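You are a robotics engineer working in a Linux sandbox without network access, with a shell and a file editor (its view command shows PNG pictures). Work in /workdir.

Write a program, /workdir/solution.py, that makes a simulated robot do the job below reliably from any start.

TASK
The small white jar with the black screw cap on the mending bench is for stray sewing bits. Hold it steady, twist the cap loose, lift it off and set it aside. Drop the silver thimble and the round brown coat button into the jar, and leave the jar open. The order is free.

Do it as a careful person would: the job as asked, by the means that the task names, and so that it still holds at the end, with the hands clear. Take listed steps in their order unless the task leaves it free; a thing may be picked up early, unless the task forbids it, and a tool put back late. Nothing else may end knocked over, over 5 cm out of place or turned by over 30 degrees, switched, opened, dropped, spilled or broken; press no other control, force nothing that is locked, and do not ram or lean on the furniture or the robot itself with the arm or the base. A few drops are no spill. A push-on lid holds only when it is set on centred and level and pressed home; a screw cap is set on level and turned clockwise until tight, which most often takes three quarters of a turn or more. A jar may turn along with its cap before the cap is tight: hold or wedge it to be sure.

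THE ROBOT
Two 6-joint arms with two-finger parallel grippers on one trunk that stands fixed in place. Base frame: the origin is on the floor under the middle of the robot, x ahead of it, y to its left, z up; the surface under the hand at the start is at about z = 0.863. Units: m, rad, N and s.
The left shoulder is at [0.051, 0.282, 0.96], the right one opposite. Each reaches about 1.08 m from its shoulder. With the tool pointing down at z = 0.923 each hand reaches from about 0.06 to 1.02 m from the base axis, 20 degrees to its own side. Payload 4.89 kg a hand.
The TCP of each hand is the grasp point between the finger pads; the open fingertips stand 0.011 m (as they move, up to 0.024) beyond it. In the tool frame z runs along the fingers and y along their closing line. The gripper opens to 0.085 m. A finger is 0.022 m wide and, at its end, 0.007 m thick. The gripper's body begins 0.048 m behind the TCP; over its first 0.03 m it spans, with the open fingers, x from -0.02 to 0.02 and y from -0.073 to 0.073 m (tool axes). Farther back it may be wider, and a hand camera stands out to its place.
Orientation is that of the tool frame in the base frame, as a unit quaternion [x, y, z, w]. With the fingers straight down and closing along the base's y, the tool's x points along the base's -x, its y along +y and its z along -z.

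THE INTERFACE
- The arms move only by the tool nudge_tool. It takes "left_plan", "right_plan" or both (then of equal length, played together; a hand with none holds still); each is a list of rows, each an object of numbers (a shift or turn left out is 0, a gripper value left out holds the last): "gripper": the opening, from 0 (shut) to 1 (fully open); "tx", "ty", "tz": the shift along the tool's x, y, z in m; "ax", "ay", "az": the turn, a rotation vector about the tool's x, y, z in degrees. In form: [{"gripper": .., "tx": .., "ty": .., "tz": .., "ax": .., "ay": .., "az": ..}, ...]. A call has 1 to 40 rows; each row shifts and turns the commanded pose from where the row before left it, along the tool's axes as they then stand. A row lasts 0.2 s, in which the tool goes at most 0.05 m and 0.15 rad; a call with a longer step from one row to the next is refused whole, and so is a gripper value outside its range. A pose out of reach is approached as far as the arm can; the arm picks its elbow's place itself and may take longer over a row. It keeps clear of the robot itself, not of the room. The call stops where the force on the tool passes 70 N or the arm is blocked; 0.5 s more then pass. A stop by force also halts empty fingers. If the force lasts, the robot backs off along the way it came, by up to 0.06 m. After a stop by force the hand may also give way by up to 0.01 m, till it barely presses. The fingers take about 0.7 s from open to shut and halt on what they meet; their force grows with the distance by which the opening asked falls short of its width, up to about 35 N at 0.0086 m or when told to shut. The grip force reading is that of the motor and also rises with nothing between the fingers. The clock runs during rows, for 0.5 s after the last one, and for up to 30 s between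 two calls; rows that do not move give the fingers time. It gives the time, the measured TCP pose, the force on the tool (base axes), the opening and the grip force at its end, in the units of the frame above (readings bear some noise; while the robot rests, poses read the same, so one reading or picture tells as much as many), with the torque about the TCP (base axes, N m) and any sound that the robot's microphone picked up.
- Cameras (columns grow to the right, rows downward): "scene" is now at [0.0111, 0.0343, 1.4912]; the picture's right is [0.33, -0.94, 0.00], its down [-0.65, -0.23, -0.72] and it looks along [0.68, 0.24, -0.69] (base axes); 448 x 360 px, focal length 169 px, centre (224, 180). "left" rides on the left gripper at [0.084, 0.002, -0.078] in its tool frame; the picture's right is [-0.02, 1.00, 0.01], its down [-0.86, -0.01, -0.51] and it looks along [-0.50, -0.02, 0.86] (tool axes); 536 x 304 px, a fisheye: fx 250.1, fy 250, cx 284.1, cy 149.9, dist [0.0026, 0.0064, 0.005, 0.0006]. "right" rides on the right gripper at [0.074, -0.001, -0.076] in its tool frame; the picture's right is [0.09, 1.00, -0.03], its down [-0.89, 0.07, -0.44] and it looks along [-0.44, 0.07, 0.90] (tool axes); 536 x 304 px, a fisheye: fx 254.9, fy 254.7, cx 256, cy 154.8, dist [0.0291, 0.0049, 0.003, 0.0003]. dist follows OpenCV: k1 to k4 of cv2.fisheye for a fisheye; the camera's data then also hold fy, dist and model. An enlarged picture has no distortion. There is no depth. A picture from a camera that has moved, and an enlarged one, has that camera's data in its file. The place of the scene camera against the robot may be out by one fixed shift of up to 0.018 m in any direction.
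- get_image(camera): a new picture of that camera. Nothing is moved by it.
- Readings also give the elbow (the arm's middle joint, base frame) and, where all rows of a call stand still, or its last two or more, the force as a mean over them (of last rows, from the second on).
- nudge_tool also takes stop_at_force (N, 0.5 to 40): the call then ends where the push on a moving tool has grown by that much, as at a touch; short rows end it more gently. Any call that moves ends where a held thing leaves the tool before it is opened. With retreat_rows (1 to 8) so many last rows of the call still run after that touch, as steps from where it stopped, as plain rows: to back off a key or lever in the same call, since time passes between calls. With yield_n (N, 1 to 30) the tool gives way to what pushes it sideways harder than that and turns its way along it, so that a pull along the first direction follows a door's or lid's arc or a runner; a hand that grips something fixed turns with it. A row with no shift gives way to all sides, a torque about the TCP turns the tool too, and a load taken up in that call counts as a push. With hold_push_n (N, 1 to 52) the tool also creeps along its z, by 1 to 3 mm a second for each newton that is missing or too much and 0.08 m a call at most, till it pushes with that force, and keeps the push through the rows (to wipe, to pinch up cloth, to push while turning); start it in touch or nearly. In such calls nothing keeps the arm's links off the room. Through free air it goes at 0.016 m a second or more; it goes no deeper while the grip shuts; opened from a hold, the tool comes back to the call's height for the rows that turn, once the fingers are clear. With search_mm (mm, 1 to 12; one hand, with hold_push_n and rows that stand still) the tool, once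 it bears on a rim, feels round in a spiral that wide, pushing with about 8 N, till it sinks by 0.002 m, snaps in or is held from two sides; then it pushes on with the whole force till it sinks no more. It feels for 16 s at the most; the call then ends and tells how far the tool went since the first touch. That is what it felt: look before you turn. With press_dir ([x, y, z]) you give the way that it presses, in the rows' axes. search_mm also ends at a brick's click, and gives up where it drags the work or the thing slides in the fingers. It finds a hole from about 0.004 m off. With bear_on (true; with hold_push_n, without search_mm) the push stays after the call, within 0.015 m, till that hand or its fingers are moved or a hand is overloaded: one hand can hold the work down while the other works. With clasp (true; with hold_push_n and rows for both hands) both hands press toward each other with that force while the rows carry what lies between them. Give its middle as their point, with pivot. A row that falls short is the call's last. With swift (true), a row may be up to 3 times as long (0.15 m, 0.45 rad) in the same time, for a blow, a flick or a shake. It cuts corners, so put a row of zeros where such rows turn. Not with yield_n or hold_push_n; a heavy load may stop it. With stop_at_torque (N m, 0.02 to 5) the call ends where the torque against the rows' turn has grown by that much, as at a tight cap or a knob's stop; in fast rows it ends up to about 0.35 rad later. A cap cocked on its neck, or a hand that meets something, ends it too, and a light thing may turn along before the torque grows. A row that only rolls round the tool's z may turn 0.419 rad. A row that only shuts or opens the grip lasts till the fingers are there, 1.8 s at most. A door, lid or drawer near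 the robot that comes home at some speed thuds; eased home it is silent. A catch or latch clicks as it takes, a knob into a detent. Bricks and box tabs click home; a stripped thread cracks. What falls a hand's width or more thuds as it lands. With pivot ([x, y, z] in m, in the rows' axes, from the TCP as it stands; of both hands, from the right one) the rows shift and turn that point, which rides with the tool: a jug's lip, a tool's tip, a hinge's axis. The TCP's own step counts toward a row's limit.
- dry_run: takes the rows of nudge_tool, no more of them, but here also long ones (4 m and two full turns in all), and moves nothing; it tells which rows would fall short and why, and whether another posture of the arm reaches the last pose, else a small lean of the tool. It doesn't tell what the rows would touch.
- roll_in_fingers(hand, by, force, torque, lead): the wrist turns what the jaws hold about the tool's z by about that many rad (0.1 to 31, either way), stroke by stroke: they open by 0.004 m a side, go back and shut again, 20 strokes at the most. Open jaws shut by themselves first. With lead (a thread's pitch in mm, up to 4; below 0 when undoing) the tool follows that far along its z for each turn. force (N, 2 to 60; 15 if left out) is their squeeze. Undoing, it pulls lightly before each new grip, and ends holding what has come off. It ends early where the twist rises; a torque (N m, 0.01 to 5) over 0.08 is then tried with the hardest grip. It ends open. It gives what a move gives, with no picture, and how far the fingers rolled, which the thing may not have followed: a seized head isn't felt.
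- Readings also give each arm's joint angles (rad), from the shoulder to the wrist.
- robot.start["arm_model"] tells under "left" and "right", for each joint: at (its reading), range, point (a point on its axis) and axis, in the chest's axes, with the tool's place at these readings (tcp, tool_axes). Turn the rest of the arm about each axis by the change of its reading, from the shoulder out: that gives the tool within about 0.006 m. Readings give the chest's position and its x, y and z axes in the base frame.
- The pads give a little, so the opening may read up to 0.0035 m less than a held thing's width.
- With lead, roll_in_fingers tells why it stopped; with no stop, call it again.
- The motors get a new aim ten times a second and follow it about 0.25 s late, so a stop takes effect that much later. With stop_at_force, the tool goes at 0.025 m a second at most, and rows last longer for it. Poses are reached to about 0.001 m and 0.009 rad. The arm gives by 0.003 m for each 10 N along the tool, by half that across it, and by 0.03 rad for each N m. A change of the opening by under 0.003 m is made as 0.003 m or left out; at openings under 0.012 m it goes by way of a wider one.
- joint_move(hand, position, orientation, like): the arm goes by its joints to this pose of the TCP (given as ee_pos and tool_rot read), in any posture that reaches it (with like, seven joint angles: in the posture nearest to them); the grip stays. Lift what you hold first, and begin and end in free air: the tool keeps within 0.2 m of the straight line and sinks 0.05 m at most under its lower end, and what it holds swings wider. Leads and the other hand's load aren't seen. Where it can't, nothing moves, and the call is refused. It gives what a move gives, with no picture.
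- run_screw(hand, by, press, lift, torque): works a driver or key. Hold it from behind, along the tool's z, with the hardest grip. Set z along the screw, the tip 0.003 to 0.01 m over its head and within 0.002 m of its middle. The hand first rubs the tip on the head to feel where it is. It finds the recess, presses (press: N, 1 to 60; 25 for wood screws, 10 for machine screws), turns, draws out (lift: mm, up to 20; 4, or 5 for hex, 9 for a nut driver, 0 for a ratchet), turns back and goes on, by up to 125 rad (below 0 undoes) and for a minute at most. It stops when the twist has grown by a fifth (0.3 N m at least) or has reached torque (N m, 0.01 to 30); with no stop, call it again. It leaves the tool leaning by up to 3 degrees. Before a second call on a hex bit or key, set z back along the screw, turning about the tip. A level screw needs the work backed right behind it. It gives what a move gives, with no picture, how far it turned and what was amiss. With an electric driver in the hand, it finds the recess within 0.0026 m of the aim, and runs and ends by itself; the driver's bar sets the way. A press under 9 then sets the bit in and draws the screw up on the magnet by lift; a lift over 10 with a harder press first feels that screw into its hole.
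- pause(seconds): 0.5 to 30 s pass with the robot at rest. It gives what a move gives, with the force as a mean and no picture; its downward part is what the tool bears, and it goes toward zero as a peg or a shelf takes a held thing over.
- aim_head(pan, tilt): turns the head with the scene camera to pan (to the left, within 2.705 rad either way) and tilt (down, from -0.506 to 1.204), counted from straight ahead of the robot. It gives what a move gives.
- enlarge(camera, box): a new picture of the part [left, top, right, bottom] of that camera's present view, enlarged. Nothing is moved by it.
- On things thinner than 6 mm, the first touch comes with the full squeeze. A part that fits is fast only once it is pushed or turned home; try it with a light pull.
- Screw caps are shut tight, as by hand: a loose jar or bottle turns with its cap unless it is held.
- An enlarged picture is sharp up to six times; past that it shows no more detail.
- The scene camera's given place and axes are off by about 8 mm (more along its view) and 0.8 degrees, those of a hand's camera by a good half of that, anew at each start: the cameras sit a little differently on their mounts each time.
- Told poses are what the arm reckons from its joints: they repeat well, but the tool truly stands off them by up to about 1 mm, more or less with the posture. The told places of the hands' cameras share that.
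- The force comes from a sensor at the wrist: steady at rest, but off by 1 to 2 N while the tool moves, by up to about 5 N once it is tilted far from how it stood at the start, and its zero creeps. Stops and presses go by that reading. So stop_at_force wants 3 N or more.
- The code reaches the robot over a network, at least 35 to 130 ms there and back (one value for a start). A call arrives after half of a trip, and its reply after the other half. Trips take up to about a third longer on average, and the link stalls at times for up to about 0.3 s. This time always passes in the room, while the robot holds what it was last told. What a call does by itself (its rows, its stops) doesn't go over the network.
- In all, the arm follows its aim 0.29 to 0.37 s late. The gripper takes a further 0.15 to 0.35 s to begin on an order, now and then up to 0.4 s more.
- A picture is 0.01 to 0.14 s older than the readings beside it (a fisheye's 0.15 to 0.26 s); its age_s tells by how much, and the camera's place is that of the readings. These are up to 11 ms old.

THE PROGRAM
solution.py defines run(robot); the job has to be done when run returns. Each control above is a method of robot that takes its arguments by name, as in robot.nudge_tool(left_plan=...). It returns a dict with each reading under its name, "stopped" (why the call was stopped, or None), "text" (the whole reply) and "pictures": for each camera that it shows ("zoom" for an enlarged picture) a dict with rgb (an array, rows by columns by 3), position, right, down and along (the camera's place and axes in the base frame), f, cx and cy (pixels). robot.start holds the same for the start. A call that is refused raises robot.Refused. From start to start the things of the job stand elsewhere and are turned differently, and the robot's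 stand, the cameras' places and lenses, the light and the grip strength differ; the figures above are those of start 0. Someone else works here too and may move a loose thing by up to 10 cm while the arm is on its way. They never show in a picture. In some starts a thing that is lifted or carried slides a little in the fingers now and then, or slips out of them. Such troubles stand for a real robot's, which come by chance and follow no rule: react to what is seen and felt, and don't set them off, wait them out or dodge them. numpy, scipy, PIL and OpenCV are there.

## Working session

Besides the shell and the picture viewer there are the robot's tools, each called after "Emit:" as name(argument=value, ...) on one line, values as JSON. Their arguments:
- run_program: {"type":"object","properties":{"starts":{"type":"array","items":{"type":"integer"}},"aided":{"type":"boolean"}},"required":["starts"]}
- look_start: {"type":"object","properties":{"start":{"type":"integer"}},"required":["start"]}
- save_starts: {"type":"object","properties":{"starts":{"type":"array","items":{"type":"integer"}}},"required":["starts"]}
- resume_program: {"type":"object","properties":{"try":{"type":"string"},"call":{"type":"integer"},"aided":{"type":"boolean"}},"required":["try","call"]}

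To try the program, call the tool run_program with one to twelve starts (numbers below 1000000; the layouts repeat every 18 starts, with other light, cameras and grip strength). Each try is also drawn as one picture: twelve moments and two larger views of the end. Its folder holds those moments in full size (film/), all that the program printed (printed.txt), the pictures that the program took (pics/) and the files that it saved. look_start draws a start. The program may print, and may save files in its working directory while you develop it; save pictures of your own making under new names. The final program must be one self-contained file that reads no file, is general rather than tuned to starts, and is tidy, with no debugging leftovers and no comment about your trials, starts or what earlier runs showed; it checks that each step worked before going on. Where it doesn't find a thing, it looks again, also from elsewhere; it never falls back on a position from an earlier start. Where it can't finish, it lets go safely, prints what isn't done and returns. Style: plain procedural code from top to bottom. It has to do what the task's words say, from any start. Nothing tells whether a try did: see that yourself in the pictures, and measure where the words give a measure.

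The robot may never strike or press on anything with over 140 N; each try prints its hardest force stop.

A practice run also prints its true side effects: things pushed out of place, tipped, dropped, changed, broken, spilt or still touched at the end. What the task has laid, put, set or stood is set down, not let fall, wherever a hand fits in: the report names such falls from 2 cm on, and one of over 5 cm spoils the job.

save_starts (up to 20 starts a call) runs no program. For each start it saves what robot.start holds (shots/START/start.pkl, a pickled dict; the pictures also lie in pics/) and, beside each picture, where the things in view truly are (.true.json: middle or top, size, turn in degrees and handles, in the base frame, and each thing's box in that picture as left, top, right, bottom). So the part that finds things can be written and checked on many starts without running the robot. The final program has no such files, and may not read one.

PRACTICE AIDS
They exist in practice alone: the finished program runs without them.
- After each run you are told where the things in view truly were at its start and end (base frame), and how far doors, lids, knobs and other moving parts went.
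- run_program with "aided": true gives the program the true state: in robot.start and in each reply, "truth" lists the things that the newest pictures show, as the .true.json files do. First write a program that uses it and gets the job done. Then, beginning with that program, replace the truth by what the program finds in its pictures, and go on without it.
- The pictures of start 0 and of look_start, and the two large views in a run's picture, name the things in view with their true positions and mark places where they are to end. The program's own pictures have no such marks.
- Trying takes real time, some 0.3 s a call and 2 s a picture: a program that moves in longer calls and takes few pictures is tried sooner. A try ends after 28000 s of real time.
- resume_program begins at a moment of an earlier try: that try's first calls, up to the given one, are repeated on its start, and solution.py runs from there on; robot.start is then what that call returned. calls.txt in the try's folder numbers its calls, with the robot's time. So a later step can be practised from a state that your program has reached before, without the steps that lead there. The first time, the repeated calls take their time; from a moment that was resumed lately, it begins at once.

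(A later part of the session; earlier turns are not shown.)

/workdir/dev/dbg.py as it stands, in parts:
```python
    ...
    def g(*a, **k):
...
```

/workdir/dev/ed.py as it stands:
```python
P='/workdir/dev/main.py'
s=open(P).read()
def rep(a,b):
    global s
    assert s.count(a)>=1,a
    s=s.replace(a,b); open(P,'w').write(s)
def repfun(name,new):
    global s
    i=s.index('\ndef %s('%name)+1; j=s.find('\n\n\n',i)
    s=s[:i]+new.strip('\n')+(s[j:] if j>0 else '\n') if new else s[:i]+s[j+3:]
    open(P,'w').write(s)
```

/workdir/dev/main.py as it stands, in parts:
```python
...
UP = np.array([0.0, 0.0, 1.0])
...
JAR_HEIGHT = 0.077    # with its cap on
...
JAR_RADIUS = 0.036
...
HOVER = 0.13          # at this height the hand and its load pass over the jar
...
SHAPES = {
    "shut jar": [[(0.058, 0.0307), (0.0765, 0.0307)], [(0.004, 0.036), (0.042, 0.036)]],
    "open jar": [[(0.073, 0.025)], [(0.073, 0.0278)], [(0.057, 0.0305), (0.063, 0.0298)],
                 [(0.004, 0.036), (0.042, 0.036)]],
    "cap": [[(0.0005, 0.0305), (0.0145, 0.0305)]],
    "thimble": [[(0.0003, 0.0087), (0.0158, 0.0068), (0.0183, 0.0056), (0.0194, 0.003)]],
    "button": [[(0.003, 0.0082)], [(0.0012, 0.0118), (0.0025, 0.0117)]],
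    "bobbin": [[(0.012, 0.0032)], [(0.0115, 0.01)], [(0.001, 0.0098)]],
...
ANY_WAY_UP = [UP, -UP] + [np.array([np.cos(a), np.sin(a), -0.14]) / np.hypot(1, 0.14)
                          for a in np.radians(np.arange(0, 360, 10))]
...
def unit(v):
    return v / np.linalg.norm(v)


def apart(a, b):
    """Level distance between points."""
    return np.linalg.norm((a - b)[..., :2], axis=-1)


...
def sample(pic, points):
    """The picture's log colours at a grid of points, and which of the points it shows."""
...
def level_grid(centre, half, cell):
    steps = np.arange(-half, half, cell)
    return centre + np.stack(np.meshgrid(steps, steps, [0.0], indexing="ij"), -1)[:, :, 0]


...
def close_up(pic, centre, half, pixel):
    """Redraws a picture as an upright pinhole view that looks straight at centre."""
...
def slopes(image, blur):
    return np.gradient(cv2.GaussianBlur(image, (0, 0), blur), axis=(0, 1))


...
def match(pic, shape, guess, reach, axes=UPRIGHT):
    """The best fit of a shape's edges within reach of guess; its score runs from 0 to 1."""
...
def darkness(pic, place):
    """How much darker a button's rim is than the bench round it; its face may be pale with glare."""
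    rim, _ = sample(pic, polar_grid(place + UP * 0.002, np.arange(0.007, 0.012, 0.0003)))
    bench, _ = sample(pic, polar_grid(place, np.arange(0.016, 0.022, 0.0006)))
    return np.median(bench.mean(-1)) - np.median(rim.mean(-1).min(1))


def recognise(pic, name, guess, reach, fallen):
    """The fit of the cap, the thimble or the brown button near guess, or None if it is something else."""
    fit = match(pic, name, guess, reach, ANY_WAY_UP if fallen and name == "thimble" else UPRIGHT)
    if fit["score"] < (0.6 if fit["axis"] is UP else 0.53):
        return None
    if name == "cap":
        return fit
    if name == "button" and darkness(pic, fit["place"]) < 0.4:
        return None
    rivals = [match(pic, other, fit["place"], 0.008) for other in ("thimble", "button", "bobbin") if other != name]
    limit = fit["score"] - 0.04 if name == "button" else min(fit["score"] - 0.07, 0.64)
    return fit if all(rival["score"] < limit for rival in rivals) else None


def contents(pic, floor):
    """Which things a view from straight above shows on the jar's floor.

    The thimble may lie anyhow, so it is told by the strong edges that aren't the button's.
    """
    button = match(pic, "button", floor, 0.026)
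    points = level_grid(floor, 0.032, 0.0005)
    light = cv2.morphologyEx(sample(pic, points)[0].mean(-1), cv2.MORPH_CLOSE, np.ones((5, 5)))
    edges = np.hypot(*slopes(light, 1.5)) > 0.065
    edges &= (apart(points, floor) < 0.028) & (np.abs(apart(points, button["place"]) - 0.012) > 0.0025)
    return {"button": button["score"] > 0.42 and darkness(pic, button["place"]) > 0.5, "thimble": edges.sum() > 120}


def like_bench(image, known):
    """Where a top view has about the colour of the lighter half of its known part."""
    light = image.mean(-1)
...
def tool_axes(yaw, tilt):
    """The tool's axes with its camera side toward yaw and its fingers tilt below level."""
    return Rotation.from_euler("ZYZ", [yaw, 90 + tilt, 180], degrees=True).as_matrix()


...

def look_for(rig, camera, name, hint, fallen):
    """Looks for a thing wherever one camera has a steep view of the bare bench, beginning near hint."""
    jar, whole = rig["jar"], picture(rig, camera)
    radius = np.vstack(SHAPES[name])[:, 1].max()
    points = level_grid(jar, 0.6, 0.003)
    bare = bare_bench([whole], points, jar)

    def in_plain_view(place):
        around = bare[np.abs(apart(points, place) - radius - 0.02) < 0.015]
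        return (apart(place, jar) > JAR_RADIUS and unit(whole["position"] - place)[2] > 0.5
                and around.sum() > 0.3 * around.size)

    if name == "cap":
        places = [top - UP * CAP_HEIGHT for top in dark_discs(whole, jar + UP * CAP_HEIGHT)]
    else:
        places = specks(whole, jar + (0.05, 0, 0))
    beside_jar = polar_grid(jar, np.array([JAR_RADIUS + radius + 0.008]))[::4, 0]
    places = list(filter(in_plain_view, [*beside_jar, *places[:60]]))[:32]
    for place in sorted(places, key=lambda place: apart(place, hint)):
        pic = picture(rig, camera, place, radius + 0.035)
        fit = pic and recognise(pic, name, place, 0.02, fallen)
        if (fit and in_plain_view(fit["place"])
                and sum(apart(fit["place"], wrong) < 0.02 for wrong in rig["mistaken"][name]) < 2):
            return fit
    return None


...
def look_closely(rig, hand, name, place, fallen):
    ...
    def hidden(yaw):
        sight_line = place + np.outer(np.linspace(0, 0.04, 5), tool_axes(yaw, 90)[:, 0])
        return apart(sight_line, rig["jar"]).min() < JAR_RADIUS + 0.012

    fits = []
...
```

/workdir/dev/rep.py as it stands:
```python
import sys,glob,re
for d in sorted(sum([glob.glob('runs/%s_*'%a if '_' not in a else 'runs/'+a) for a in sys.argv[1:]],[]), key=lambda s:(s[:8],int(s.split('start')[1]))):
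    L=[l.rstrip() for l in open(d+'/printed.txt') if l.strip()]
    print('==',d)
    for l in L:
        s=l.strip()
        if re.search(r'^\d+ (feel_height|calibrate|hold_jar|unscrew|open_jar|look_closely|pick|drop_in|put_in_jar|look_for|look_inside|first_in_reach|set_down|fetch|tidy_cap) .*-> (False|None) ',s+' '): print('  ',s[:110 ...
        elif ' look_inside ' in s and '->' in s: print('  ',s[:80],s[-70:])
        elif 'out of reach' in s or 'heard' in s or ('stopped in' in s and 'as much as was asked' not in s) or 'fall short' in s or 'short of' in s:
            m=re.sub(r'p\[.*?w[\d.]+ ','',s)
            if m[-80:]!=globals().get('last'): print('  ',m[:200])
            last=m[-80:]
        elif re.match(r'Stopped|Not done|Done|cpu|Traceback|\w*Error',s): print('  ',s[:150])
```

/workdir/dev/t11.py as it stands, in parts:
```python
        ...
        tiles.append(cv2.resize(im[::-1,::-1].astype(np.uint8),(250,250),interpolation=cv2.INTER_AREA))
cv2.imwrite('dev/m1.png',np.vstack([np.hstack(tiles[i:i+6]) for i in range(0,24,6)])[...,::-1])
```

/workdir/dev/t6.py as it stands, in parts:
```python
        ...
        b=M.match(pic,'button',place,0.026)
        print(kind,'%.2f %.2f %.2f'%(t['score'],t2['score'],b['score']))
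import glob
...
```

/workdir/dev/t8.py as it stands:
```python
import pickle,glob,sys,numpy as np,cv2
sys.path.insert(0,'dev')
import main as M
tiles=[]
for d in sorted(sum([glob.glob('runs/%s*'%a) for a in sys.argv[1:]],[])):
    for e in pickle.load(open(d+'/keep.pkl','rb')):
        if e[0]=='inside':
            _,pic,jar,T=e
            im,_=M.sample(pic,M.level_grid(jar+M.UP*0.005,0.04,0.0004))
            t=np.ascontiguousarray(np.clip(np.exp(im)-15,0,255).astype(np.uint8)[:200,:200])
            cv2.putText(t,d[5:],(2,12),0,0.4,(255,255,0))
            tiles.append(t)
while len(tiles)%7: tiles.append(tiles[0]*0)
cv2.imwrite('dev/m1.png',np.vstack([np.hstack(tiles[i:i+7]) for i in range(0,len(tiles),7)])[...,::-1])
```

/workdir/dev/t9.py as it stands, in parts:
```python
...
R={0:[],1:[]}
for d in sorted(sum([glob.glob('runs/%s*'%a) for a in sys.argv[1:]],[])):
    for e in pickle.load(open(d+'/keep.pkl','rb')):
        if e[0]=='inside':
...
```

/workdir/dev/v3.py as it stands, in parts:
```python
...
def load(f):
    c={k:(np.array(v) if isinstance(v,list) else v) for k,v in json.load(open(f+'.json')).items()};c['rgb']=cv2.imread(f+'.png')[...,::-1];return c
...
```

```bash
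cd /workdir; sed -i 's/print(.  .,s\[:80\],s\[-70:\])/print("  ",s[:80])/' dev/rep.py; python dev/rep.py 016 | grep -v look_for | cut -c1-170; for s in 12 13 14 17; do echo == $s; grep -A3 INJECT runs/016_start$s/printed.txt | grep "INJ\|TRUE"; grep " sight_cap \| recognise  cap\| match  cap" runs/016_start$s/printed.txt | grep -v "> sight" | cut -c1-150; done; cat > dev/t12.py <<'EOF'
import pickle,glob,sys,numpy as np,cv2
sys.path.insert(0,'dev')
from main import *
SHAPES['back']=[[(0.0012, 0.0118), (0.0025, 0.0117)]]
tiles=[];keep=[]
for d,p in (('runs/016_start12',(0.426,0.095,0)),('runs/016_start14',(0.639,0.133,0))):
    for e in pickle.load(open(d+'/keep.pkl','rb')):
        if e[0]=='rec' and e[1][1]=='button' and apart(e[1][2],np.array(p))<0.02:
            _,(pic,name,guess,reach,fallen),r,T=e
            r=match(pic,'back',guess,reach); keep.append((pic,r['place']))
            v=close_up(pic,r['place']+UP*0.002,0.03,0.0004)
            t=np.ascontiguousarray(np.clip(np.exp(v['image'])-15,0,255).astype(np.uint8))
            cv2.putText(t,'%.2f %.2f d%.2f'%(r['score'],match(pic,'button',guess,reach)['score'],darkness(pic,r['place'])),(2,12),0,0.45,(255,255,0))
            cv2.putText(t,'%.2f %.2f %.2f'%(match(pic,'thimble',r['place'],0.008)['score'],match(pic,'bobbin',r['place'],0.008)['score'],match(pic,'thimble',r['place'],0.008,ANY_WAY_UP)['score']),(2,145),0,0.45,(255,255,0))
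            tiles.append(t)
pickle.dump(keep,open('dev/backs.pkl','wb'))
while len(tiles)%9: tiles.append(tiles[0]*0)
cv2.imwrite('dev/m1.png',np.vstack([np.hstack(tiles[i:i+9]) for i in range(0,len(tiles),9)])[...,::-1])
EOF
python dev/t12.py
```

```text
== runs/016_start12
   111 unscrew  [ 0.2894 -0.0069  0.8686] -> False
   204 look_inside  left -> True {'button': False, 'thimble': np.False_}
   261 fetch  button [0.317  0.0087 0.9986] True -> None
   261 put_in_jar  button -> False
   298 look_inside  right -> True {'button': False, 'thimble': np.False_}
   386 fetch  thimble [ 0.2891 -0.009   0.9986] True -> None
   386 put_in_jar  thimble -> False
   Not done: the brown button isn't seen in the jar; the thimble isn't seen in the jar
   cpu 67
== runs/016_start13
   122 set_down  right list3[ 0.7439 -0.1729  0.854 ] -> None
   154 look_closely  right cap [ 0.7177 -0.0925  0.854 ] True -> None
   173 look_closely  right cap [ 0.7177 -0.0924  0.854 ] True -> None
   256 look_inside  left -> True {'button': np.True_, 'thimble': np.False_}
   295 look_inside  right -> True {'button': np.True_, 'thimble': np.False_}
   335 look_inside  right -> True {'button': np.True_, 'thimble': np.True_}
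   Done: the thimble and the button are in the open jar.
   cpu 11
== runs/016_start14
   127 set_down  right list3[ 0.6503 -0.1081  0.853 ] -> None
   160 look_closely  left cap [0.7088 0.0245 0.853 ] True -> None
   180 look_closely  left cap [0.7089 0.0245 0.853 ] True -> None
   268 look_inside  left -> True {'button': False, 'thimble': np.False_}
   341 fetch  button [0.6466 0.0588 0.983 ] True -> None
   341 put_in_jar  button -> False
   369 pick  right thimble fit(thimble 0.72 [ 0.689  -0.3422  0.853 ]) list0 -> False
   412 look_inside  right -> True {'button': False, 'thimble': np.False_}
   457 look_inside  right -> True {'button': False, 'thimble': np.True_}
   Not done: the brown button isn't seen in the jar
   cpu 27
== runs/016_start17
   120 set_down  right list3[ 0.4109 -0.1509  0.8642] -> None
   163 move  right [ 0.2939 -0.2379  0.9442] 0.0200 -> False ['stopped in row 5 (right hand): the held thing left the tool; the commanded pose is now the measured one']
   169 set_down  right list3[ 0.2939 -0.2379  0.8642] -> None
   251 look_inside  left -> True {'button': np.True_, 'thimble': np.False_}
   280 pick  right thimble fit(thimble 0.78 [ 0.3254 -0.154   0.8642]) list0 -> False
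   322 look_inside  right -> True {'button': np.True_, 'thimble': np.True_}
   Done: the thimble and the button are in the open jar.
   cpu 10
== 12
INJECT cap 0 6
TRUE odds jar cap ([0.289, -0.008, 0.941], 0) 68.0
INJECT button 0.04 13
TRUE coat button ([0.426, 0.095, 0.871], 180) -62.0
    68 match  cap [ 0.2894 -0.0069  0.9306] 0.0300 -> fit(cap 0.70 [ 0.2877 -0.0071  0.9306]) 
  68 sight_cap  -> [ 0.2894 -0.0069  0.8686] 
    120 match  cap [ 0.2894 -0.0069  0.9306] 0.0300 -> fit(cap 0.71 [ 0.2887 -0.0089  0.9306]) 
  120 sight_cap  -> [ 0.2894 -0.0069  0.8686] 
  153 sight_cap  -> None 
== 13
INJECT cap 0.04 2
TRUE odds jar cap ([0.711, -0.159, 0.862], 180) 1.0
INJECT thimble 0.04 6
TRUE odds jar ([0.649, -0.082, 0.891], 0) 176.0
TRUE thimble ([0.605, -0.111, 0.862], 98) -35.0
TRUE coat button ([0.65, -0.086, 0.86], 0) -88.0
    72 match  cap [ 0.6489 -0.0819  0.916 ] 0.0300 -> fit(cap 0.73 [ 0.6469 -0.0831  0.916 ]) 
  72 sight_cap  -> [ 0.6489 -0.0819  0.854 ] 
  124 sight_cap  -> None 
        138 match  cap [ 0.706 -0.034  0.854] 0.0200 list1 -> fit(cap 0.23 [ 0.7259 -0.0303  0.854 ]) 
      138 recognise  cap [ 0.706 -0.034  0.854] 0.0200 True -> None 
        138 match  cap [ 0.706  -0.1298  0.854 ] 0.0200 list1 -> fit(cap 0.29 [ 0.7029 -0.1506  0.854 ]) 
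      138 recognise  cap [ 0.706  -0.1298  0.854 ] 0.0200 True -> None 
        138 match  cap [ 0.5789 -0.0564  0.854 ] 0.0200 list1 -> fit(cap 0.17 [ 0.5586 -0.0666  0.854 ]) 
      138 recognise  cap [ 0.5789 -0.0564  0.854 ] 0.0200 True -> None 
        138 match  cap [ 0.5789 -0.1074  0.854 ] 0.0200 list1 -> fit(cap 0.16 [ 0.5542 -0.0858  0.854 ]) 
      138 recognise  cap [ 0.5789 -0.1074  0.854 ] 0.0200 True -> None 
        138 match  cap [ 0.6117 -0.1464  0.854 ] 0.0200 list1 -> fit(cap 0.19 [ 0.6005 -0.1457  0.854 ]) 
      138 recognise  cap [ 0.6117 -0.1464  0.854 ] 0.0200 True -> None 
        138 match  cap [ 0.6619 -0.1553  0.854 ] 0.0200 list1 -> fit(cap 0.44 [ 0.6974 -0.1552  0.854 ]) 
      138 recognise  cap [ 0.6619 -0.1553  0.854 ] 0.0200 True -> None 
        138 match  cap [ 0.7234 -0.0819  0.854 ] 0.0200 list1 -> fit(cap 0.78 [ 0.7177 -0.0925  0.854 ]) 
      138 recognise  cap [ 0.7234 -0.0819  0.854 ] 0.0200 True -> fit(cap 0.78 [ 0.7177 -0.0925  0.854 ]) 
        145 match  cap [ 0.7177 -0.0925  0.854 ] 0.0300 list1 -> fit(cap 0.14 [ 0.6934 -0.1062  0.854 ]) 
      145 recognise  cap [ 0.7177 -0.0925  0.854 ] 0.0300 True -> None 
        147 match  cap [ 0.7177 -0.0925  0.854 ] 0.0300 list1 -> fit(cap 0.19 [ 0.7168 -0.1047  0.854 ]) 
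      147 recognise  cap [ 0.7177 -0.0925  0.854 ] 0.0300 True -> None 
        151 match  cap [ 0.7177 -0.0925  0.854 ] 0.0300 list1 -> fit(cap 0.19 [ 0.7201 -0.103   0.854 ]) 
      151 recognise  cap [ 0.7177 -0.0925  0.854 ] 0.0300 True -> None 
        154 match  cap [ 0.7177 -0.0925  0.854 ] 0.0300 list1 -> fit(cap 0.17 [ 0.7194 -0.1016  0.854 ]) 
      154 recognise  cap [ 0.7177 -0.0925  0.854 ] 0.0300 True -> None 
        157 match  cap [ 0.6618 -0.0092  0.854 ] 0.0200 list1 -> fit(cap 0.20 [ 0.6533 -0.0194  0.854 ]) 
      157 recognise  cap [ 0.6618 -0.0092  0.854 ] 0.0200 True -> None 
        157 match  cap [ 0.6116 -0.0181  0.854 ] 0.0200 list1 -> fit(cap 0.13 [ 0.6326 -0.0212  0.854 ]) 
      157 recognise  cap [ 0.6116 -0.0181  0.854 ] 0.0200 True -> None 
        157 match  cap [ 0.7059 -0.0347  0.854 ] 0.0200 list1 -> fit(cap 0.24 [ 0.7258 -0.0303  0.854 ]) 
      157 recognise  cap [ 0.7059 -0.0347  0.854 ] 0.0200 True -> None 
        157 match  cap [ 0.5788 -0.0571  0.854 ] 0.0200 list1 -> fit(cap 0.16 [ 0.5583 -0.0679  0.854 ]) 
      157 recognise  cap [ 0.5788 -0.0571  0.854 ] 0.0200 True -> None 
        157 match  cap [ 0.7233 -0.0826  0.854 ] 0.0200 list1 -> fit(cap 0.78 [ 0.7177 -0.0924  0.854 ]) 
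      157 recognise  cap [ 0.7233 -0.0826  0.854 ] 0.0200 True -> fit(cap 0.78 [ 0.7177 -0.0924  0.854 ]) 
        164 match  cap [ 0.7177 -0.0924  0.854 ] 0.0300 list1 -> fit(cap 0.15 [ 0.7121 -0.1038  0.854 ]) 
      164 recognise  cap [ 0.7177 -0.0924  0.854 ] 0.0300 True -> None 
        166 match  cap [ 0.7177 -0.0924  0.854 ] 0.0300 list1 -> fit(cap 0.18 [ 0.7166 -0.1047  0.854 ]) 
      166 recognise  cap [ 0.7177 -0.0924  0.854 ] 0.0300 True -> None 
        170 match  cap [ 0.7177 -0.0924  0.854 ] 0.0300 list1 -> fit(cap 0.18 [ 0.7196 -0.1015  0.854 ]) 
      170 recognise  cap [ 0.7177 -0.0924  0.854 ] 0.0300 True -> None 
        173 match  cap [ 0.7177 -0.0924  0.854 ] 0.0300 list1 -> fit(cap 0.17 [ 0.7163 -0.1005  0.854 ]) 
      173 recognise  cap [ 0.7177 -0.0924  0.854 ] 0.0300 True -> None 
        176 match  cap [ 0.6618 -0.0092  0.854 ] 0.0200 list1 -> fit(cap 0.21 [ 0.6532 -0.0215  0.854 ]) 
      176 recognise  cap [ 0.6618 -0.0092  0.854 ] 0.0200 True -> None 
        176 match  cap [ 0.6116 -0.0181  0.854 ] 0.0200 list1 -> fit(cap 0.13 [ 0.6317 -0.0205  0.854 ]) 
      176 recognise  cap [ 0.6116 -0.0181  0.854 ] 0.0200 True -> None 
        176 match  cap [ 0.7059 -0.0347  0.854 ] 0.0200 list1 -> fit(cap 0.25 [ 0.7258 -0.0303  0.854 ]) 
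      176 recognise  cap [ 0.7059 -0.0347  0.854 ] 0.0200 True -> None 
        176 match  cap [ 0.5788 -0.0571  0.854 ] 0.0200 list1 -> fit(cap 0.17 [ 0.5585 -0.0672  0.854 ]) 
      176 recognise  cap [ 0.5788 -0.0571  0.854 ] 0.0200 True -> None 
        176 match  cap [ 0.7233 -0.0826  0.854 ] 0.0200 list1 -> fit(cap 0.78 [ 0.7177 -0.0924  0.854 ]) 
      176 recognise  cap [ 0.7233 -0.0826  0.854 ] 0.0200 True -> fit(cap 0.78 [ 0.7177 -0.0924  0.854 ]) 
        176 match  cap [ 0.5788 -0.1081  0.854 ] 0.0200 list1 -> fit(cap 0.17 [ 0.6015 -0.136   0.854 ]) 
      176 recognise  cap [ 0.5788 -0.1081  0.854 ] 0.0200 True -> None 
        176 match  cap [ 0.7059 -0.1305  0.854 ] 0.0200 list1 -> fit(cap 0.29 [ 0.7128 -0.1519  0.854 ]) 
      176 recognise  cap [ 0.7059 -0.1305  0.854 ] 0.0200 True -> None 
        176 match  cap [ 0.6116 -0.1471  0.854 ] 0.0200 list1 -> fit(cap 0.20 [ 0.6008 -0.1451  0.854 ]) 
      176 recognise  cap [ 0.6116 -0.1471  0.854 ] 0.0200 True -> None 
        176 match  cap [ 0.6618 -0.156   0.854 ] 0.0200 list1 -> fit(cap 0.44 [ 0.6974 -0.1552  0.854 ]) 
      176 recognise  cap [ 0.6618 -0.156   0.854 ] 0.0200 True -> None 
        176 match  cap [ 0.7088 -0.1606  0.854 ] 0.0200 list1 -> fit(cap 0.87 [ 0.7127 -0.1586  0.854 ]) 
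      176 recognise  cap [ 0.7088 -0.1606  0.854 ] 0.0200 True -> fit(cap 0.87 [ 0.7127 -0.1586  0.854 ]) 
        183 match  cap [ 0.7127 -0.1586  0.854 ] 0.0300 list1 -> fit(cap 0.78 [ 0.7127 -0.1586  0.854 ]) 
      183 recognise  cap [ 0.7127 -0.1586  0.854 ] 0.0300 True -> fit(cap 0.78 [ 0.7127 -0.1586  0.854 ]) 
== 14
INJECT cap 0.02 1
TRUE odds jar cap ([0.644, -0.089, 0.861], 180) -82.0
INJECT button 0.03 16
TRUE coat button ([0.639, 0.133, 0.855], 180) 0.0
INJECT thimble 0.03 9
TRUE odds jar ([0.639, 0.02, 0.89], 0) -160.0
TRUE thimble ([0.694, -0.057, 0.861], 98) 11.0
    75 match  cap [0.6393 0.0219 0.915 ] 0.0300 -> fit(cap 0.78 [0.6382 0.0189 0.915 ]) 
  75 sight_cap  -> [0.6393 0.0219 0.853 ] 
  129 sight_cap  -> None 
        144 match  cap [0.7053 0.0279 0.853 ] 0.0200 list1 -> fit(cap 0.81 [0.7088 0.0245 0.853 ]) 
      144 recognise  cap [0.7053 0.0279 0.853 ] 0.0200 True -> fit(cap 0.81 [0.7088 0.0245 0.853 ]) 
        151 match  cap [0.7088 0.0245 0.853 ] 0.0300 list1 -> fit(cap 0.14 [ 0.6987 -0.007   0.853 ]) 
      151 recognise  cap [0.7088 0.0245 0.853 ] 0.0300 True -> None 
        155 match  cap [0.7088 0.0245 0.853 ] 0.0300 list1 -> fit(cap 0.14 [ 0.7061 -0.0032  0.853 ]) 
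      155 recognise  cap [0.7088 0.0245 0.853 ] 0.0300 True -> None 
        158 match  cap [0.7088 0.0245 0.853 ] 0.0300 list1 -> fit(cap 0.11 [0.715 0.028 0.853]) 
      158 recognise  cap [0.7088 0.0245 0.853 ] 0.0300 True -> None 
        160 match  cap [0.7088 0.0245 0.853 ] 0.0300 list1 -> fit(cap 0.11 [ 0.6932 -0.0122  0.853 ]) 
      160 recognise  cap [0.7088 0.0245 0.853 ] 0.0300 True -> None 
        163 match  cap [0.7005 0.0206 0.853 ] 0.0200 list1 -> fit(cap 0.81 [0.7089 0.0245 0.853 ]) 
      163 recognise  cap [0.7005 0.0206 0.853 ] 0.0200 True -> fit(cap 0.81 [0.7089 0.0245 0.853 ]) 
        170 match  cap [0.7089 0.0245 0.853 ] 0.0300 list1 -> fit(cap 0.13 [ 0.6994 -0.0065  0.853 ]) 
      170 recognise  cap [0.7089 0.0245 0.853 ] 0.0300 True -> None 
        175 match  cap [0.7089 0.0245 0.853 ] 0.0300 list1 -> fit(cap 0.15 [0.703  0.0001 0.853 ]) 
      175 recognise  cap [0.7089 0.0245 0.853 ] 0.0300 True -> None 
        178 match  cap [0.7089 0.0245 0.853 ] 0.0300 list1 -> fit(cap 0.10 [0.7143 0.0279 0.853 ]) 
      178 recognise  cap [0.7089 0.0245 0.853 ] 0.0300 True -> None 
        180 match  cap [0.7089 0.0245 0.853 ] 0.0300 list1 -> fit(cap 0.10 [ 0.6979 -0.0084  0.853 ]) 
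      180 recognise  cap [0.7089 0.0245 0.853 ] 0.0300 True -> None 
        184 match  cap [0.7005 0.0206 0.853 ] 0.0200 list1 -> fit(cap 0.81 [0.7089 0.0245 0.853 ]) 
      184 recognise  cap [0.7005 0.0206 0.853 ] 0.0200 True -> fit(cap 0.81 [0.7089 0.0245 0.853 ]) 
        184 match  cap [0.6032 0.0851 0.853 ] 0.0200 list1 -> fit(cap 0.23 [0.5762 0.0634 0.853 ]) 
      184 recognise  cap [0.6032 0.0851 0.853 ] 0.0200 True -> None 
        184 match  cap [0.5705 0.046  0.853 ] 0.0200 list1 -> fit(cap 0.24 [0.5755 0.0635 0.853 ]) 
      184 recognise  cap [0.5705 0.046  0.853 ] 0.0200 True -> None 
        184 match  cap [0.6534 0.0939 0.853 ] 0.0200 list1 -> fit(cap 0.19 [0.6551 0.0836 0.853 ]) 
      184 recognise  cap [0.6534 0.0939 0.853 ] 0.0200 True -> None 
        184 match  cap [ 0.5705 -0.0049  0.853 ] 0.0200 list1 -> fit(cap 0.25 [ 0.5833 -0.0274  0.853 ]) 
      184 recognise  cap [ 0.5705 -0.0049  0.853 ] 0.0200 True -> None 
        184 match  cap [0.6975 0.0684 0.853 ] 0.0200 list1 -> fit(cap 0.18 [0.7009 0.0858 0.853 ]) 
      184 recognise  cap [0.6975 0.0684 0.853 ] 0.0200 True -> None 
        184 match  cap [ 0.6032 -0.044   0.853 ] 0.0200 list1 -> fit(cap 0.26 [ 0.5878 -0.0391  0.853 ]) 
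      184 recognise  cap [ 0.6032 -0.044   0.853 ] 0.0200 True -> None 
        184 match  cap [0.715  0.0206 0.853 ] 0.0200 list1 -> fit(cap 0.78 [0.7083 0.0244 0.853 ]) 
      184 recognise  cap [0.715  0.0206 0.853 ] 0.0200 True -> fit(cap 0.78 [0.7083 0.0244 0.853 ]) 
        184 match  cap [ 0.6534 -0.0528  0.853 ] 0.0200 list1 -> fit(cap 0.20 [ 0.6769 -0.0435  0.853 ]) 
      184 recognise  cap [ 0.6534 -0.0528  0.853 ] 0.0200 True -> None 
        184 match  cap [ 0.6975 -0.0273  0.853 ] 0.0200 list1 -> fit(cap 0.23 [ 0.6899 -0.0425  0.853 ]) 
      184 recognise  cap [ 0.6975 -0.0273  0.853 ] 0.0200 True -> None 
        184 match  cap [ 0.6465 -0.0874  0.853 ] 0.0200 list1 -> fit(cap 0.84 [ 0.6462 -0.0902  0.853 ]) 
      184 recognise  cap [ 0.6465 -0.0874  0.853 ] 0.0200 True -> fit(cap 0.84 [ 0.6462 -0.0902  0.853 ]) 
        192 match  cap [ 0.6462 -0.0902  0.853 ] 0.0300 list1 -> fit(cap 0.76 [ 0.6447 -0.0901  0.853 ]) 
      192 recognise  cap [ 0.6462 -0.0902  0.853 ] 0.0300 True -> fit(cap 0.76 [ 0.6447 -0.0901  0.853 ]) 
== 17
INJECT cap 0.11 6
TRUE odds jar cap ([0.357, -0.102, 0.872], 1) 62.0
    69 match  cap [ 0.2949 -0.0329  0.9262] 0.0300 -> fit(cap 0.73 [ 0.2938 -0.0342  0.9262]) 
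  69 sight_cap  -> [ 0.2949 -0.0329  0.8642] 
  122 sight_cap  -> None 
        136 match  cap [ 0.2249 -0.0074  0.8642] 0.0200 list1 -> fit(cap 0.16 [0.2423 0.0071 0.8642]) 
      136 recognise  cap [ 0.2249 -0.0074  0.8642] 0.0200 True -> None 
        136 match  cap [ 0.2249 -0.0584  0.8642] 0.0200 list1 -> fit(cap 0.18 [ 0.2493 -0.0576  0.8642]) 
      136 recognise  cap [ 0.2249 -0.0584  0.8642] 0.0200 True -> None 
        136 match  cap [ 0.3694 -0.0329  0.8642] 0.0200 list1 -> fit(cap 0.15 [ 0.3561 -0.0409  0.8642]) 
      136 recognise  cap [ 0.3694 -0.0329  0.8642] 0.0200 True -> None 
        136 match  cap [0.352  0.015  0.8642] 0.0200 list1 -> fit(cap 0.16 [0.3345 0.0178 0.8642]) 
      136 recognise  cap [0.352  0.015  0.8642] 0.0200 True -> None 
        136 match  cap [0.3079 0.0405 0.8642] 0.0200 list1 -> fit(cap 0.16 [0.3012 0.0253 0.8642]) 
      136 recognise  cap [0.3079 0.0405 0.8642] 0.0200 True -> None 
        136 match  cap [ 0.3079 -0.1062  0.8642] 0.0200 list1 -> fit(cap 0.16 [ 0.2905 -0.0969  0.8642]) 
      136 recognise  cap [ 0.3079 -0.1062  0.8642] 0.0200 True -> None 
        136 match  cap [0.2577 0.0316 0.8642] 0.0200 list1 -> fit(cap 0.19 [0.2628 0.0228 0.8642]) 
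      136 recognise  cap [0.2577 0.0316 0.8642] 0.0200 True -> None 
        136 match  cap [ 0.2577 -0.0974  0.8642] 0.0200 list1 -> fit(cap 0.22 [ 0.2462 -0.0823  0.8642]) 
      136 recognise  cap [ 0.2577 -0.0974  0.8642] 0.0200 True -> None 
        136 match  cap [ 0.352  -0.0808  0.8642] 0.0200 list1 -> fit(cap 0.83 [ 0.3579 -0.1022  0.8642]) 
      136 recognise  cap [ 0.352  -0.0808  0.8642] 0.0200 True -> fit(cap 0.83 [ 0.3579 -0.1022  0.8642]) 
        143 match  cap [ 0.3579 -0.1022  0.8642] 0.0300 list1 -> fit(cap 0.75 [ 0.3587 -0.1022  0.8642]) 
      143 recognise  cap [ 0.3579 -0.1022  0.8642] 0.0300 True -> fit(cap 0.75 [ 0.3587 -0.1022  0.8642]) 
        172 match  cap [ 0.2249 -0.0074  0.8642] 0.0200 list1 -> fit(cap 0.16 [0.2424 0.0078 0.8642]) 
      172 recognise  cap [ 0.2249 -0.0074  0.8642] 0.0200 True -> None 
        172 match  cap [ 0.2249 -0.0584  0.8642] 0.0200 list1 -> fit(cap 0.18 [ 0.2489 -0.0538  0.8642]) 
      172 recognise  cap [ 0.2249 -0.0584  0.8642] 0.0200 True -> None 
        172 match  cap [ 0.3694 -0.0329  0.8642] 0.0200 list1 -> fit(cap 0.14 [ 0.3546 -0.04    0.8642]) 
      172 recognise  cap [ 0.3694 -0.0329  0.8642] 0.0200 True -> None 
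        172 match  cap [0.352  0.015  0.8642] 0.0200 list1 -> fit(cap 0.15 [0.3345 0.0178 0.8642]) 
      172 recognise  cap [0.352  0.015  0.8642] 0.0200 True -> None 
        172 match  cap [0.3079 0.0405 0.8642] 0.0200 list1 -> fit(cap 0.16 [0.3004 0.0266 0.8642]) 
      172 recognise  cap [0.3079 0.0405 0.8642] 0.0200 True -> None 
        172 match  cap [ 0.3079 -0.1062  0.8642] 0.0200 list1 -> fit(cap 0.16 [ 0.3187 -0.1289  0.8642]) 
      172 recognise  cap [ 0.3079 -0.1062  0.8642] 0.0200 True -> None 
        172 match  cap [0.2577 0.0316 0.8642] 0.0200 list1 -> fit(cap 0.19 [0.2628 0.0228 0.8642]) 
      172 recognise  cap [0.2577 0.0316 0.8642] 0.0200 True -> None 
        172 match  cap [ 0.2577 -0.0974  0.8642] 0.0200 list1 -> fit(cap 0.22 [ 0.2462 -0.0823  0.8642]) 
      172 recognise  cap [ 0.2577 -0.0974  0.8642] 0.0200 True -> None 
        172 match  cap [ 0.352  -0.0808  0.8642] 0.0200 list1 -> fit(cap 0.16 [ 0.3491 -0.0763  0.8642]) 
      172 recognise  cap [ 0.352  -0.0808  0.8642] 0.0200 True -> None 
        172 match  cap [ 0.2589 -0.2549  0.8642] 0.0200 list1 -> fit(cap 0.85 [ 0.2656 -0.261   0.8642]) 
      172 recognise  cap [ 0.2589 -0.2549  0.8642] 0.0200 True -> fit(cap 0.85 [ 0.2656 -0.261   0.8642]) 
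        178 match  cap [ 0.2656 -0.261   0.8642] 0.0300 list1 -> fit(cap 0.88 [ 0.2642 -0.2618  0.8642]) 
      178 recognise  cap [ 0.2656 -0.261   0.8642] 0.0300 True -> fit(cap 0.88 [ 0.2642 -0.2618  0.8642]) 
```

View /workdir/dev/m1.png

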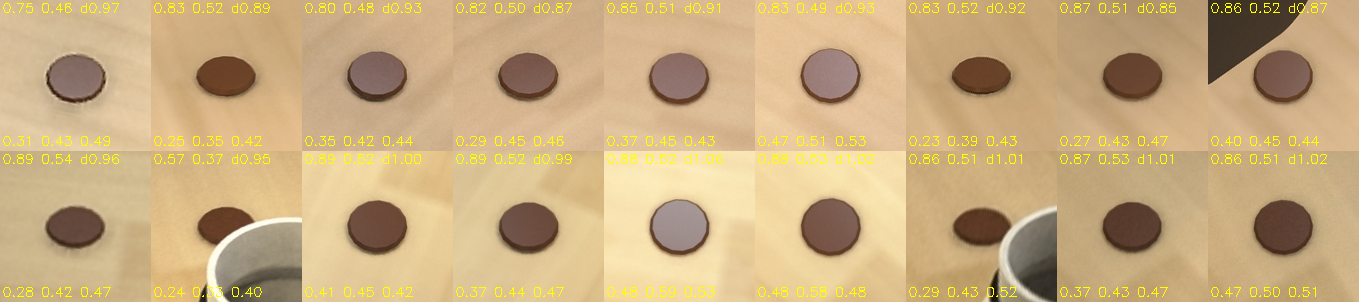

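```bash
cd /workdir; for s in 14 17; do grep -B10 "pick  right thimble.*False" runs/016_start$s/printed.txt | cut -c1-230; done; cat > dev/t13.py <<'EOF'
import pickle,sys,numpy as np,cv2
sys.path.insert(0,'dev')
from main import *
from multiprocessing import Pool
cv2.setNumThreads(1)
SHAPES['back']=[[(0.0012, 0.0118), (0.0025, 0.0117)]]
B=pickle.load(open('dev/B.pkl','rb'))
if not any(b[0]=='back' for b in B):
    B+=[('back','any',pic,p,0.012) for pic,p in pickle.load(open('dev/backs.pkl','rb'))]; pickle.dump(B,open('dev/B.pkl','wb'))
B=[b for b in B if not b[0].startswith('in_')]
def one(i):
    kind,cam,pic,place,reach=B[i]
    b=match(pic,'back',place,reach); g=match(pic,'button',place,reach)
    t=match(pic,'thimble',place,reach,ANY_WAY_UP) if kind in('thimble','lying') else b
    return b['score'],darkness(pic,b['place']),max(match(pic,s,b['place'],0.008)['score'] for s in('thimble','bobbin')),apart(b['place'],g['place'])*1000,t['score']
with Pool(2) as p: R=np.array(p.map(one,range(len(B)),4))
K=np.array([b[0] for b in B]); np.set_printoptions(precision=2,suppress=True,linewidth=150)
for k in np.unique(K):
    r=R[K==k]; r=r[np.argsort(r[:,0])]
    print(k,len(r),'dark',r[:,1].min().round(2),r[:,1].max().round(2),'off',r[:,3].max().round(1)); print(r[:4] if k in('button','back') else r[-5:])
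EOF
python dev/t13.py
```

```text
      352 set_grip  right 0.0360 -> None p[0.6946, -0.3445, 0.9831] F[-0.8, 0.4, -0.5] Tz0.0 w0.036 
      354 move  right [  0.689   -0.3422   0.9819 180.      90.    ] 0.0050 8 -> True p[0.6882, -0.3419, 0.9812] F[-0.1, -0.4, 0.5] Tz0.01 w0.036 
TRUE thimble ([0.787, -0.354, 0.863], 0) 146.0
      358 move  right [  0.689   -0.3422   0.8819 180.      90.    ] 0.0050 5 -> True p[0.6881, -0.3416, 0.8813] F[-0.8, 0.3, 0.3] Tz0.01 w0.036 
      361 move  right [  0.689   -0.3422   0.8679 180.      90.    ] 0.0010 4 -> False p[0.688, -0.3415, 0.8762] F[-0.2, -0.9, 1.0] Tz0.0 w0.036 ["stopped in row 10 (right hand): the force on the tool changed by as much as was ask
      363 move  right [ 0.689  -0.3422  0.8812] -> True p[0.6879, -0.3415, 0.8815] F[0.1, 0.3, -0.8] Tz0.0 w0.036 
      364 set_grip  right 0.0000 -> None p[0.6879, -0.3415, 0.8814] F[0.1, 0.1, -0.8] Tz0.0 w0.0 
      366 set_grip  right 0.0360 -> None p[0.6879, -0.3415, 0.8815] F[0.1, 0.1, -0.8] Tz0.0 w0.036 
      367 move  right [ 0.689  -0.3422  0.983 ] -> True p[0.688, -0.3419, 0.9833] F[0.3, 0.2, 0.2] Tz0.01 w0.036 
      369 set_grip  right 0.0850 -> None p[0.6881, -0.3418, 0.9833] F[0.1, 0.4, 0.2] Tz0.01 w0.0851 
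    369 pick  right thimble fit(thimble 0.72 [ 0.689  -0.3422  0.853 ]) list0 -> False 
      264 set_grip  right 0.0360 -> None p[0.3264, -0.1528, 0.9949] F[-0.2, 0.6, -0.5] Tz0.0 w0.036 
      265 move  right [  0.3254  -0.154    0.9931 180.      90.    ] 0.0050 8 -> True p[0.3262, -0.1528, 0.994] F[-0.1, 0.1, 0.0] Tz0.0 w0.0355 
TRUE thimble ([0.278, -0.088, 0.874], 0) -128.0
      270 move  right [  0.3254  -0.154    0.8931 180.      90.    ] 0.0050 5 -> True p[0.3265, -0.1524, 0.8937] F[0.3, 0.6, 0.3] Tz0.01 w0.0355 
      272 move  right [  0.3254  -0.154    0.8791 180.      90.    ] 0.0010 4 -> False p[0.3261, -0.1525, 0.8877] F[0.3, 0.6, 0.9] Tz0.01 w0.036 ["stopped in row 10 (right hand): the force on the tool changed by as much as was ask
      274 move  right [ 0.3254 -0.154   0.8927] -> True p[0.3259, -0.1525, 0.8926] F[0.0, 1.1, -0.4] Tz-0.01 w0.036 
      275 set_grip  right 0.0000 -> None p[0.3259, -0.1525, 0.8926] F[-0.1, 1.1, 0.0] Tz-0.02 w0.0 
      277 set_grip  right 0.0360 -> None p[0.3259, -0.1525, 0.8926] F[0.0, 1.0, -0.1] Tz-0.02 w0.036 
      278 move  right [ 0.3254 -0.154   0.9942] -> True p[0.3265, -0.1527, 0.9943] F[0.0, 0.6, 0.0] Tz-0.02 w0.036 
      280 set_grip  right 0.0850 -> None p[0.3266, -0.1526, 0.9943] F[0.1, 0.3, 0.0] Tz-0.01 w0.0852 
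    280 pick  right thimble fit(thimble 0.78 [ 0.3254 -0.154   0.8642]) list0 -> False 
back 18 dark 0.85 1.06 off 0.0
[[0.57 0.95 0.33 0.   0.57]
 [0.75 0.97 0.43 0.   0.75]
 [0.8  0.93 0.42 0.   0.8 ]
 [0.82 0.87 0.45 0.   0.82]]
bobbin 38 dark 0.09 0.95 off 8.2
[[0.77 0.12 0.85 0.01 0.77]
 [0.79 0.1  0.74 0.02 0.79]
 [0.81 0.14 0.77 0.01 0.81]
 [0.81 0.42 0.85 0.   0.81]
 [0.83 0.11 0.81 0.01 0.83]]
button 36 dark 0.89 1.4 off 0.9
[[0.76 0.97 0.51 0.93 0.76]
 [0.77 1.32 0.44 0.   0.77]
 [0.78 1.26 0.59 0.4  0.78]
 [0.79 0.9  0.53 0.   0.79]]
junk 96 dark -0.27 1.07 off 35.6
[[ 0.65  0.54  0.75  0.58  0.65]
 [ 0.66  0.69  0.68  0.89  0.66]
 [ 0.66  0.43  0.72  0.44  0.66]
 [ 0.68  0.3   0.77 15.87  0.68]
 [ 0.73  0.39  0.67  0.    0.73]]
lying 27 dark 0.05 0.77 off 6.7
[[0.53 0.69 0.41 0.86 0.66]
 [0.53 0.71 0.42 1.35 0.67]
 [0.54 0.64 0.47 0.4  0.64]
 [0.56 0.62 0.42 0.42 0.67]
 [0.57 0.77 0.43 2.1  0.68]]
thimble 32 dark 0.41 0.98 off 4.7
[[0.51 0.49 0.81 0.43 0.81]
 [0.51 0.48 0.75 0.43 0.75]
 [0.51 0.47 0.78 1.33 0.78]
 [0.52 0.41 0.72 2.08 0.72]
 [0.74 0.98 0.52 0.47 0.55]]
white 10 dark -0.07 0.14 off 0.9
[[ 0.87  0.07  0.48  0.    0.87]
 [ 0.87  0.1   0.5   0.    0.87]
 [ 0.89  0.05  0.5   0.    0.89]
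 [ 0.9  -0.03  0.51  0.5   0.9 ]
 [ 0.9   0.14  0.6   0.43  0.9 ]]
```

```bash
cd /workdir/dev; python - <<'EOF'
from ed import *
rep('"button": [[(0.003, 0.0082)], [(0.0012, 0.0118), (0.0025, 0.0117)]],','"button": [[(0.0012, 0.0118), (0.0025, 0.0117)]],')
rep('darkness(pic, fit["place"]) < 0.4:','(fit["score"] < 0.66 or darkness(pic, fit["place"]) < 0.55):')
rep('limit = fit["score"] - 0.04 if','limit = fit["score"] - 0.1 if')
repfun('contents','''
def contents(pic, floor):
    """Which things a view from straight above shows on the jar's floor.

    The thimble may lie anyhow, so it is told by the strong edges that aren't the button's.
    """
    disc = match(pic, "button", floor, 0.026)
    button = disc["score"] > 0.5 and darkness(pic, disc["place"]) > 0.45
    points = level_grid(floor, 0.032, 0.0005)
    light = cv2.morphologyEx(sample(pic, points)[0].mean(-1), cv2.MORPH_CLOSE, np.ones((5, 5)))
    edges = (np.hypot(*slopes(light, 1.5)) > 0.065) & (apart(points, floor) < 0.028)
    if button:
        edges &= np.abs(apart(points, disc["place"]) - 0.012) > 0.0025
    return {"button": button, "thimble": edges.sum() > 110}
''')
rep('''def look_for(rig, camera, name, hint, fallen):''','''def past_jar(rig, place, eye):
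    """How far from the jar's axis the line of sight to a place passes."""
    ray = eye - place
    return apart(np.linspace(place, place + ray * JAR_HEIGHT / ray[2], 8), rig["jar"]).min()


def look_for(rig, camera, name, hint, fallen):''')
rep('''        return (apart(place, jar) > JAR_RADIUS and unit(whole["position"] - place)[2] > 0.5
''','''        return (past_jar(rig, place, whole["position"]) > 0.028 and unit(whole["position"] - place)[2] > 0.5
''')
rep('''        sight_line = place + np.outer(np.linspace(0, 0.04, 5), tool_axes(yaw, 90)[:, 0])
        return apart(sight_line, rig["jar"]).min() < JAR_RADIUS + 0.012
''','''        eye = place + UP * HOVER + tool_axes(yaw, 90) @ rig["cameras"][hand]["position"]
        return past_jar(rig, place, eye) < min(JAR_RADIUS + 0.012, apart(place, rig["jar"]))
''')
EOF
cd ..; cat > dev/t9.py <<'EOF'
import pickle,glob,sys,numpy as np,cv2
sys.path.insert(0,'dev')
from main import *
import inspect
exec(inspect.getsource(contents).replace('return {"button": button, "thimble": edges.sum() > 110}','return [edges.sum(),disc["score"],darkness(pic, disc["place"])]'))
R={}
for d in sorted(sum([glob.glob('runs/%s*'%a) for a in sys.argv[1:]],[])):
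    for e in pickle.load(open(d+'/keep.pkl','rb')):
        if e[0]=='inside':
            _,pic,jar,T=e
            k=('t' if apart(np.array(T['thimble'][0]),jar)<0.033 else '-')+('b' if any(apart(np.array(b[0]),jar)<0.033 and b[0][2]<jar[2]+0.03 for b in T['buttons']) else '-')
            R.setdefault(k,[]).append(contents(pic,jar+UP*0.004))
np.set_printoptions(suppress=True,precision=2)
for k,r in R.items(): print(k,len(r)); print(np.sort(r,0)[:2].T.tolist() and np.c_[np.sort(r,0)[:2].T,np.sort(r,0)[-2:].T])
EOF
python dev/t9.py 009 010 014 015 016; python dev/t8.py 016
```

```text
-b 24
[[ 0.    0.   24.   81.  ]
 [ 0.77  0.81  0.92  0.93]
 [ 0.69  0.77  1.26  1.26]]
tb 21
[[162.   180.   542.   551.  ]
 [  0.58   0.62   0.91   0.92]
 [  0.72   0.74   1.32   1.52]]
t- 3
[[173.   411.   411.   620.  ]
 [  0.39   0.42   0.42   0.46]
 [  0.13   0.26   0.26   0.55]]
-- 3
[[ 0.    0.    0.    0.  ]
 [ 0.22  0.23  0.23  0.25]
 [-0.05  0.07  0.07  0.17]]
```

View /workdir/dev/m1.png

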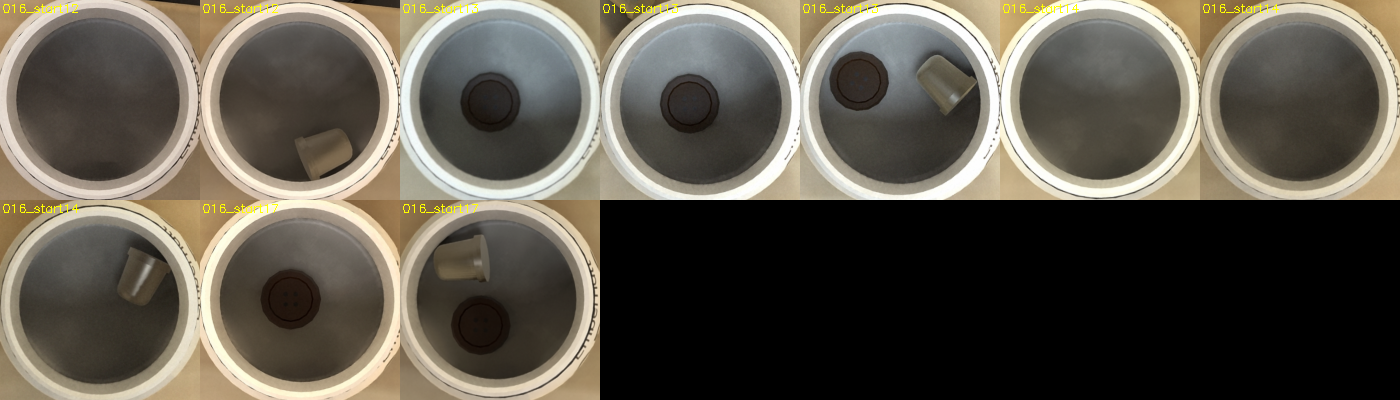

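```bash
cd /workdir; cat > dev/mkfault.py <<'EOF'
import sys,json,glob
F=eval(sys.argv[1]); out={}
for s,f in F.items():
    for p in glob.glob('/workdir/shots/%d/pics/*.true.json'%(s%18)):
        T=json.load(open(p)); T=T if isinstance(T,list) else T.get('things',T)
        j=[t for t in T if t['name']=='odds jar']
        if j: out[tuple(j[0]['centre'][:2])]=f; break
assert len(out)==len(F)
open('/workdir/solution.py','w').write(''.join(open('/workdir/dev/%s.py'%n).read() for n in('main','dbg','fault'))+'_FAULTS=%r\n'%out)
EOF
python dev/mkfault.py '{1:[("cap",0.012),("button",0.035)],2:[("button",0.045),("thimble",0.035)],3:[("cap",0.03),("thimble",0.045)],5:[("button",0.03),("thimble",0.12)],7:[("cap",0.06),("button",0.028)],8:[("button",0.1),("thimble",0.026)]}'; tail -1 solution.py
```

```text
_FAULTS={(0.32, -0.022): [('cap', 0.012), ('button', 0.035)], (0.269, -0.008): [('button', 0.045), ('thimble', 0.035)], (0.277, 0.038): [('cap', 0.03), ('thimble', 0.045)], (0.614, -0.111): [('button', 0.03), ('thimble', 0.12)], (0.387, -0.043): [('cap', 0.06), ('button', 0.028)], (0.393, -0.001): [('button', 0.1), ('thimble', 0.026)]}
```

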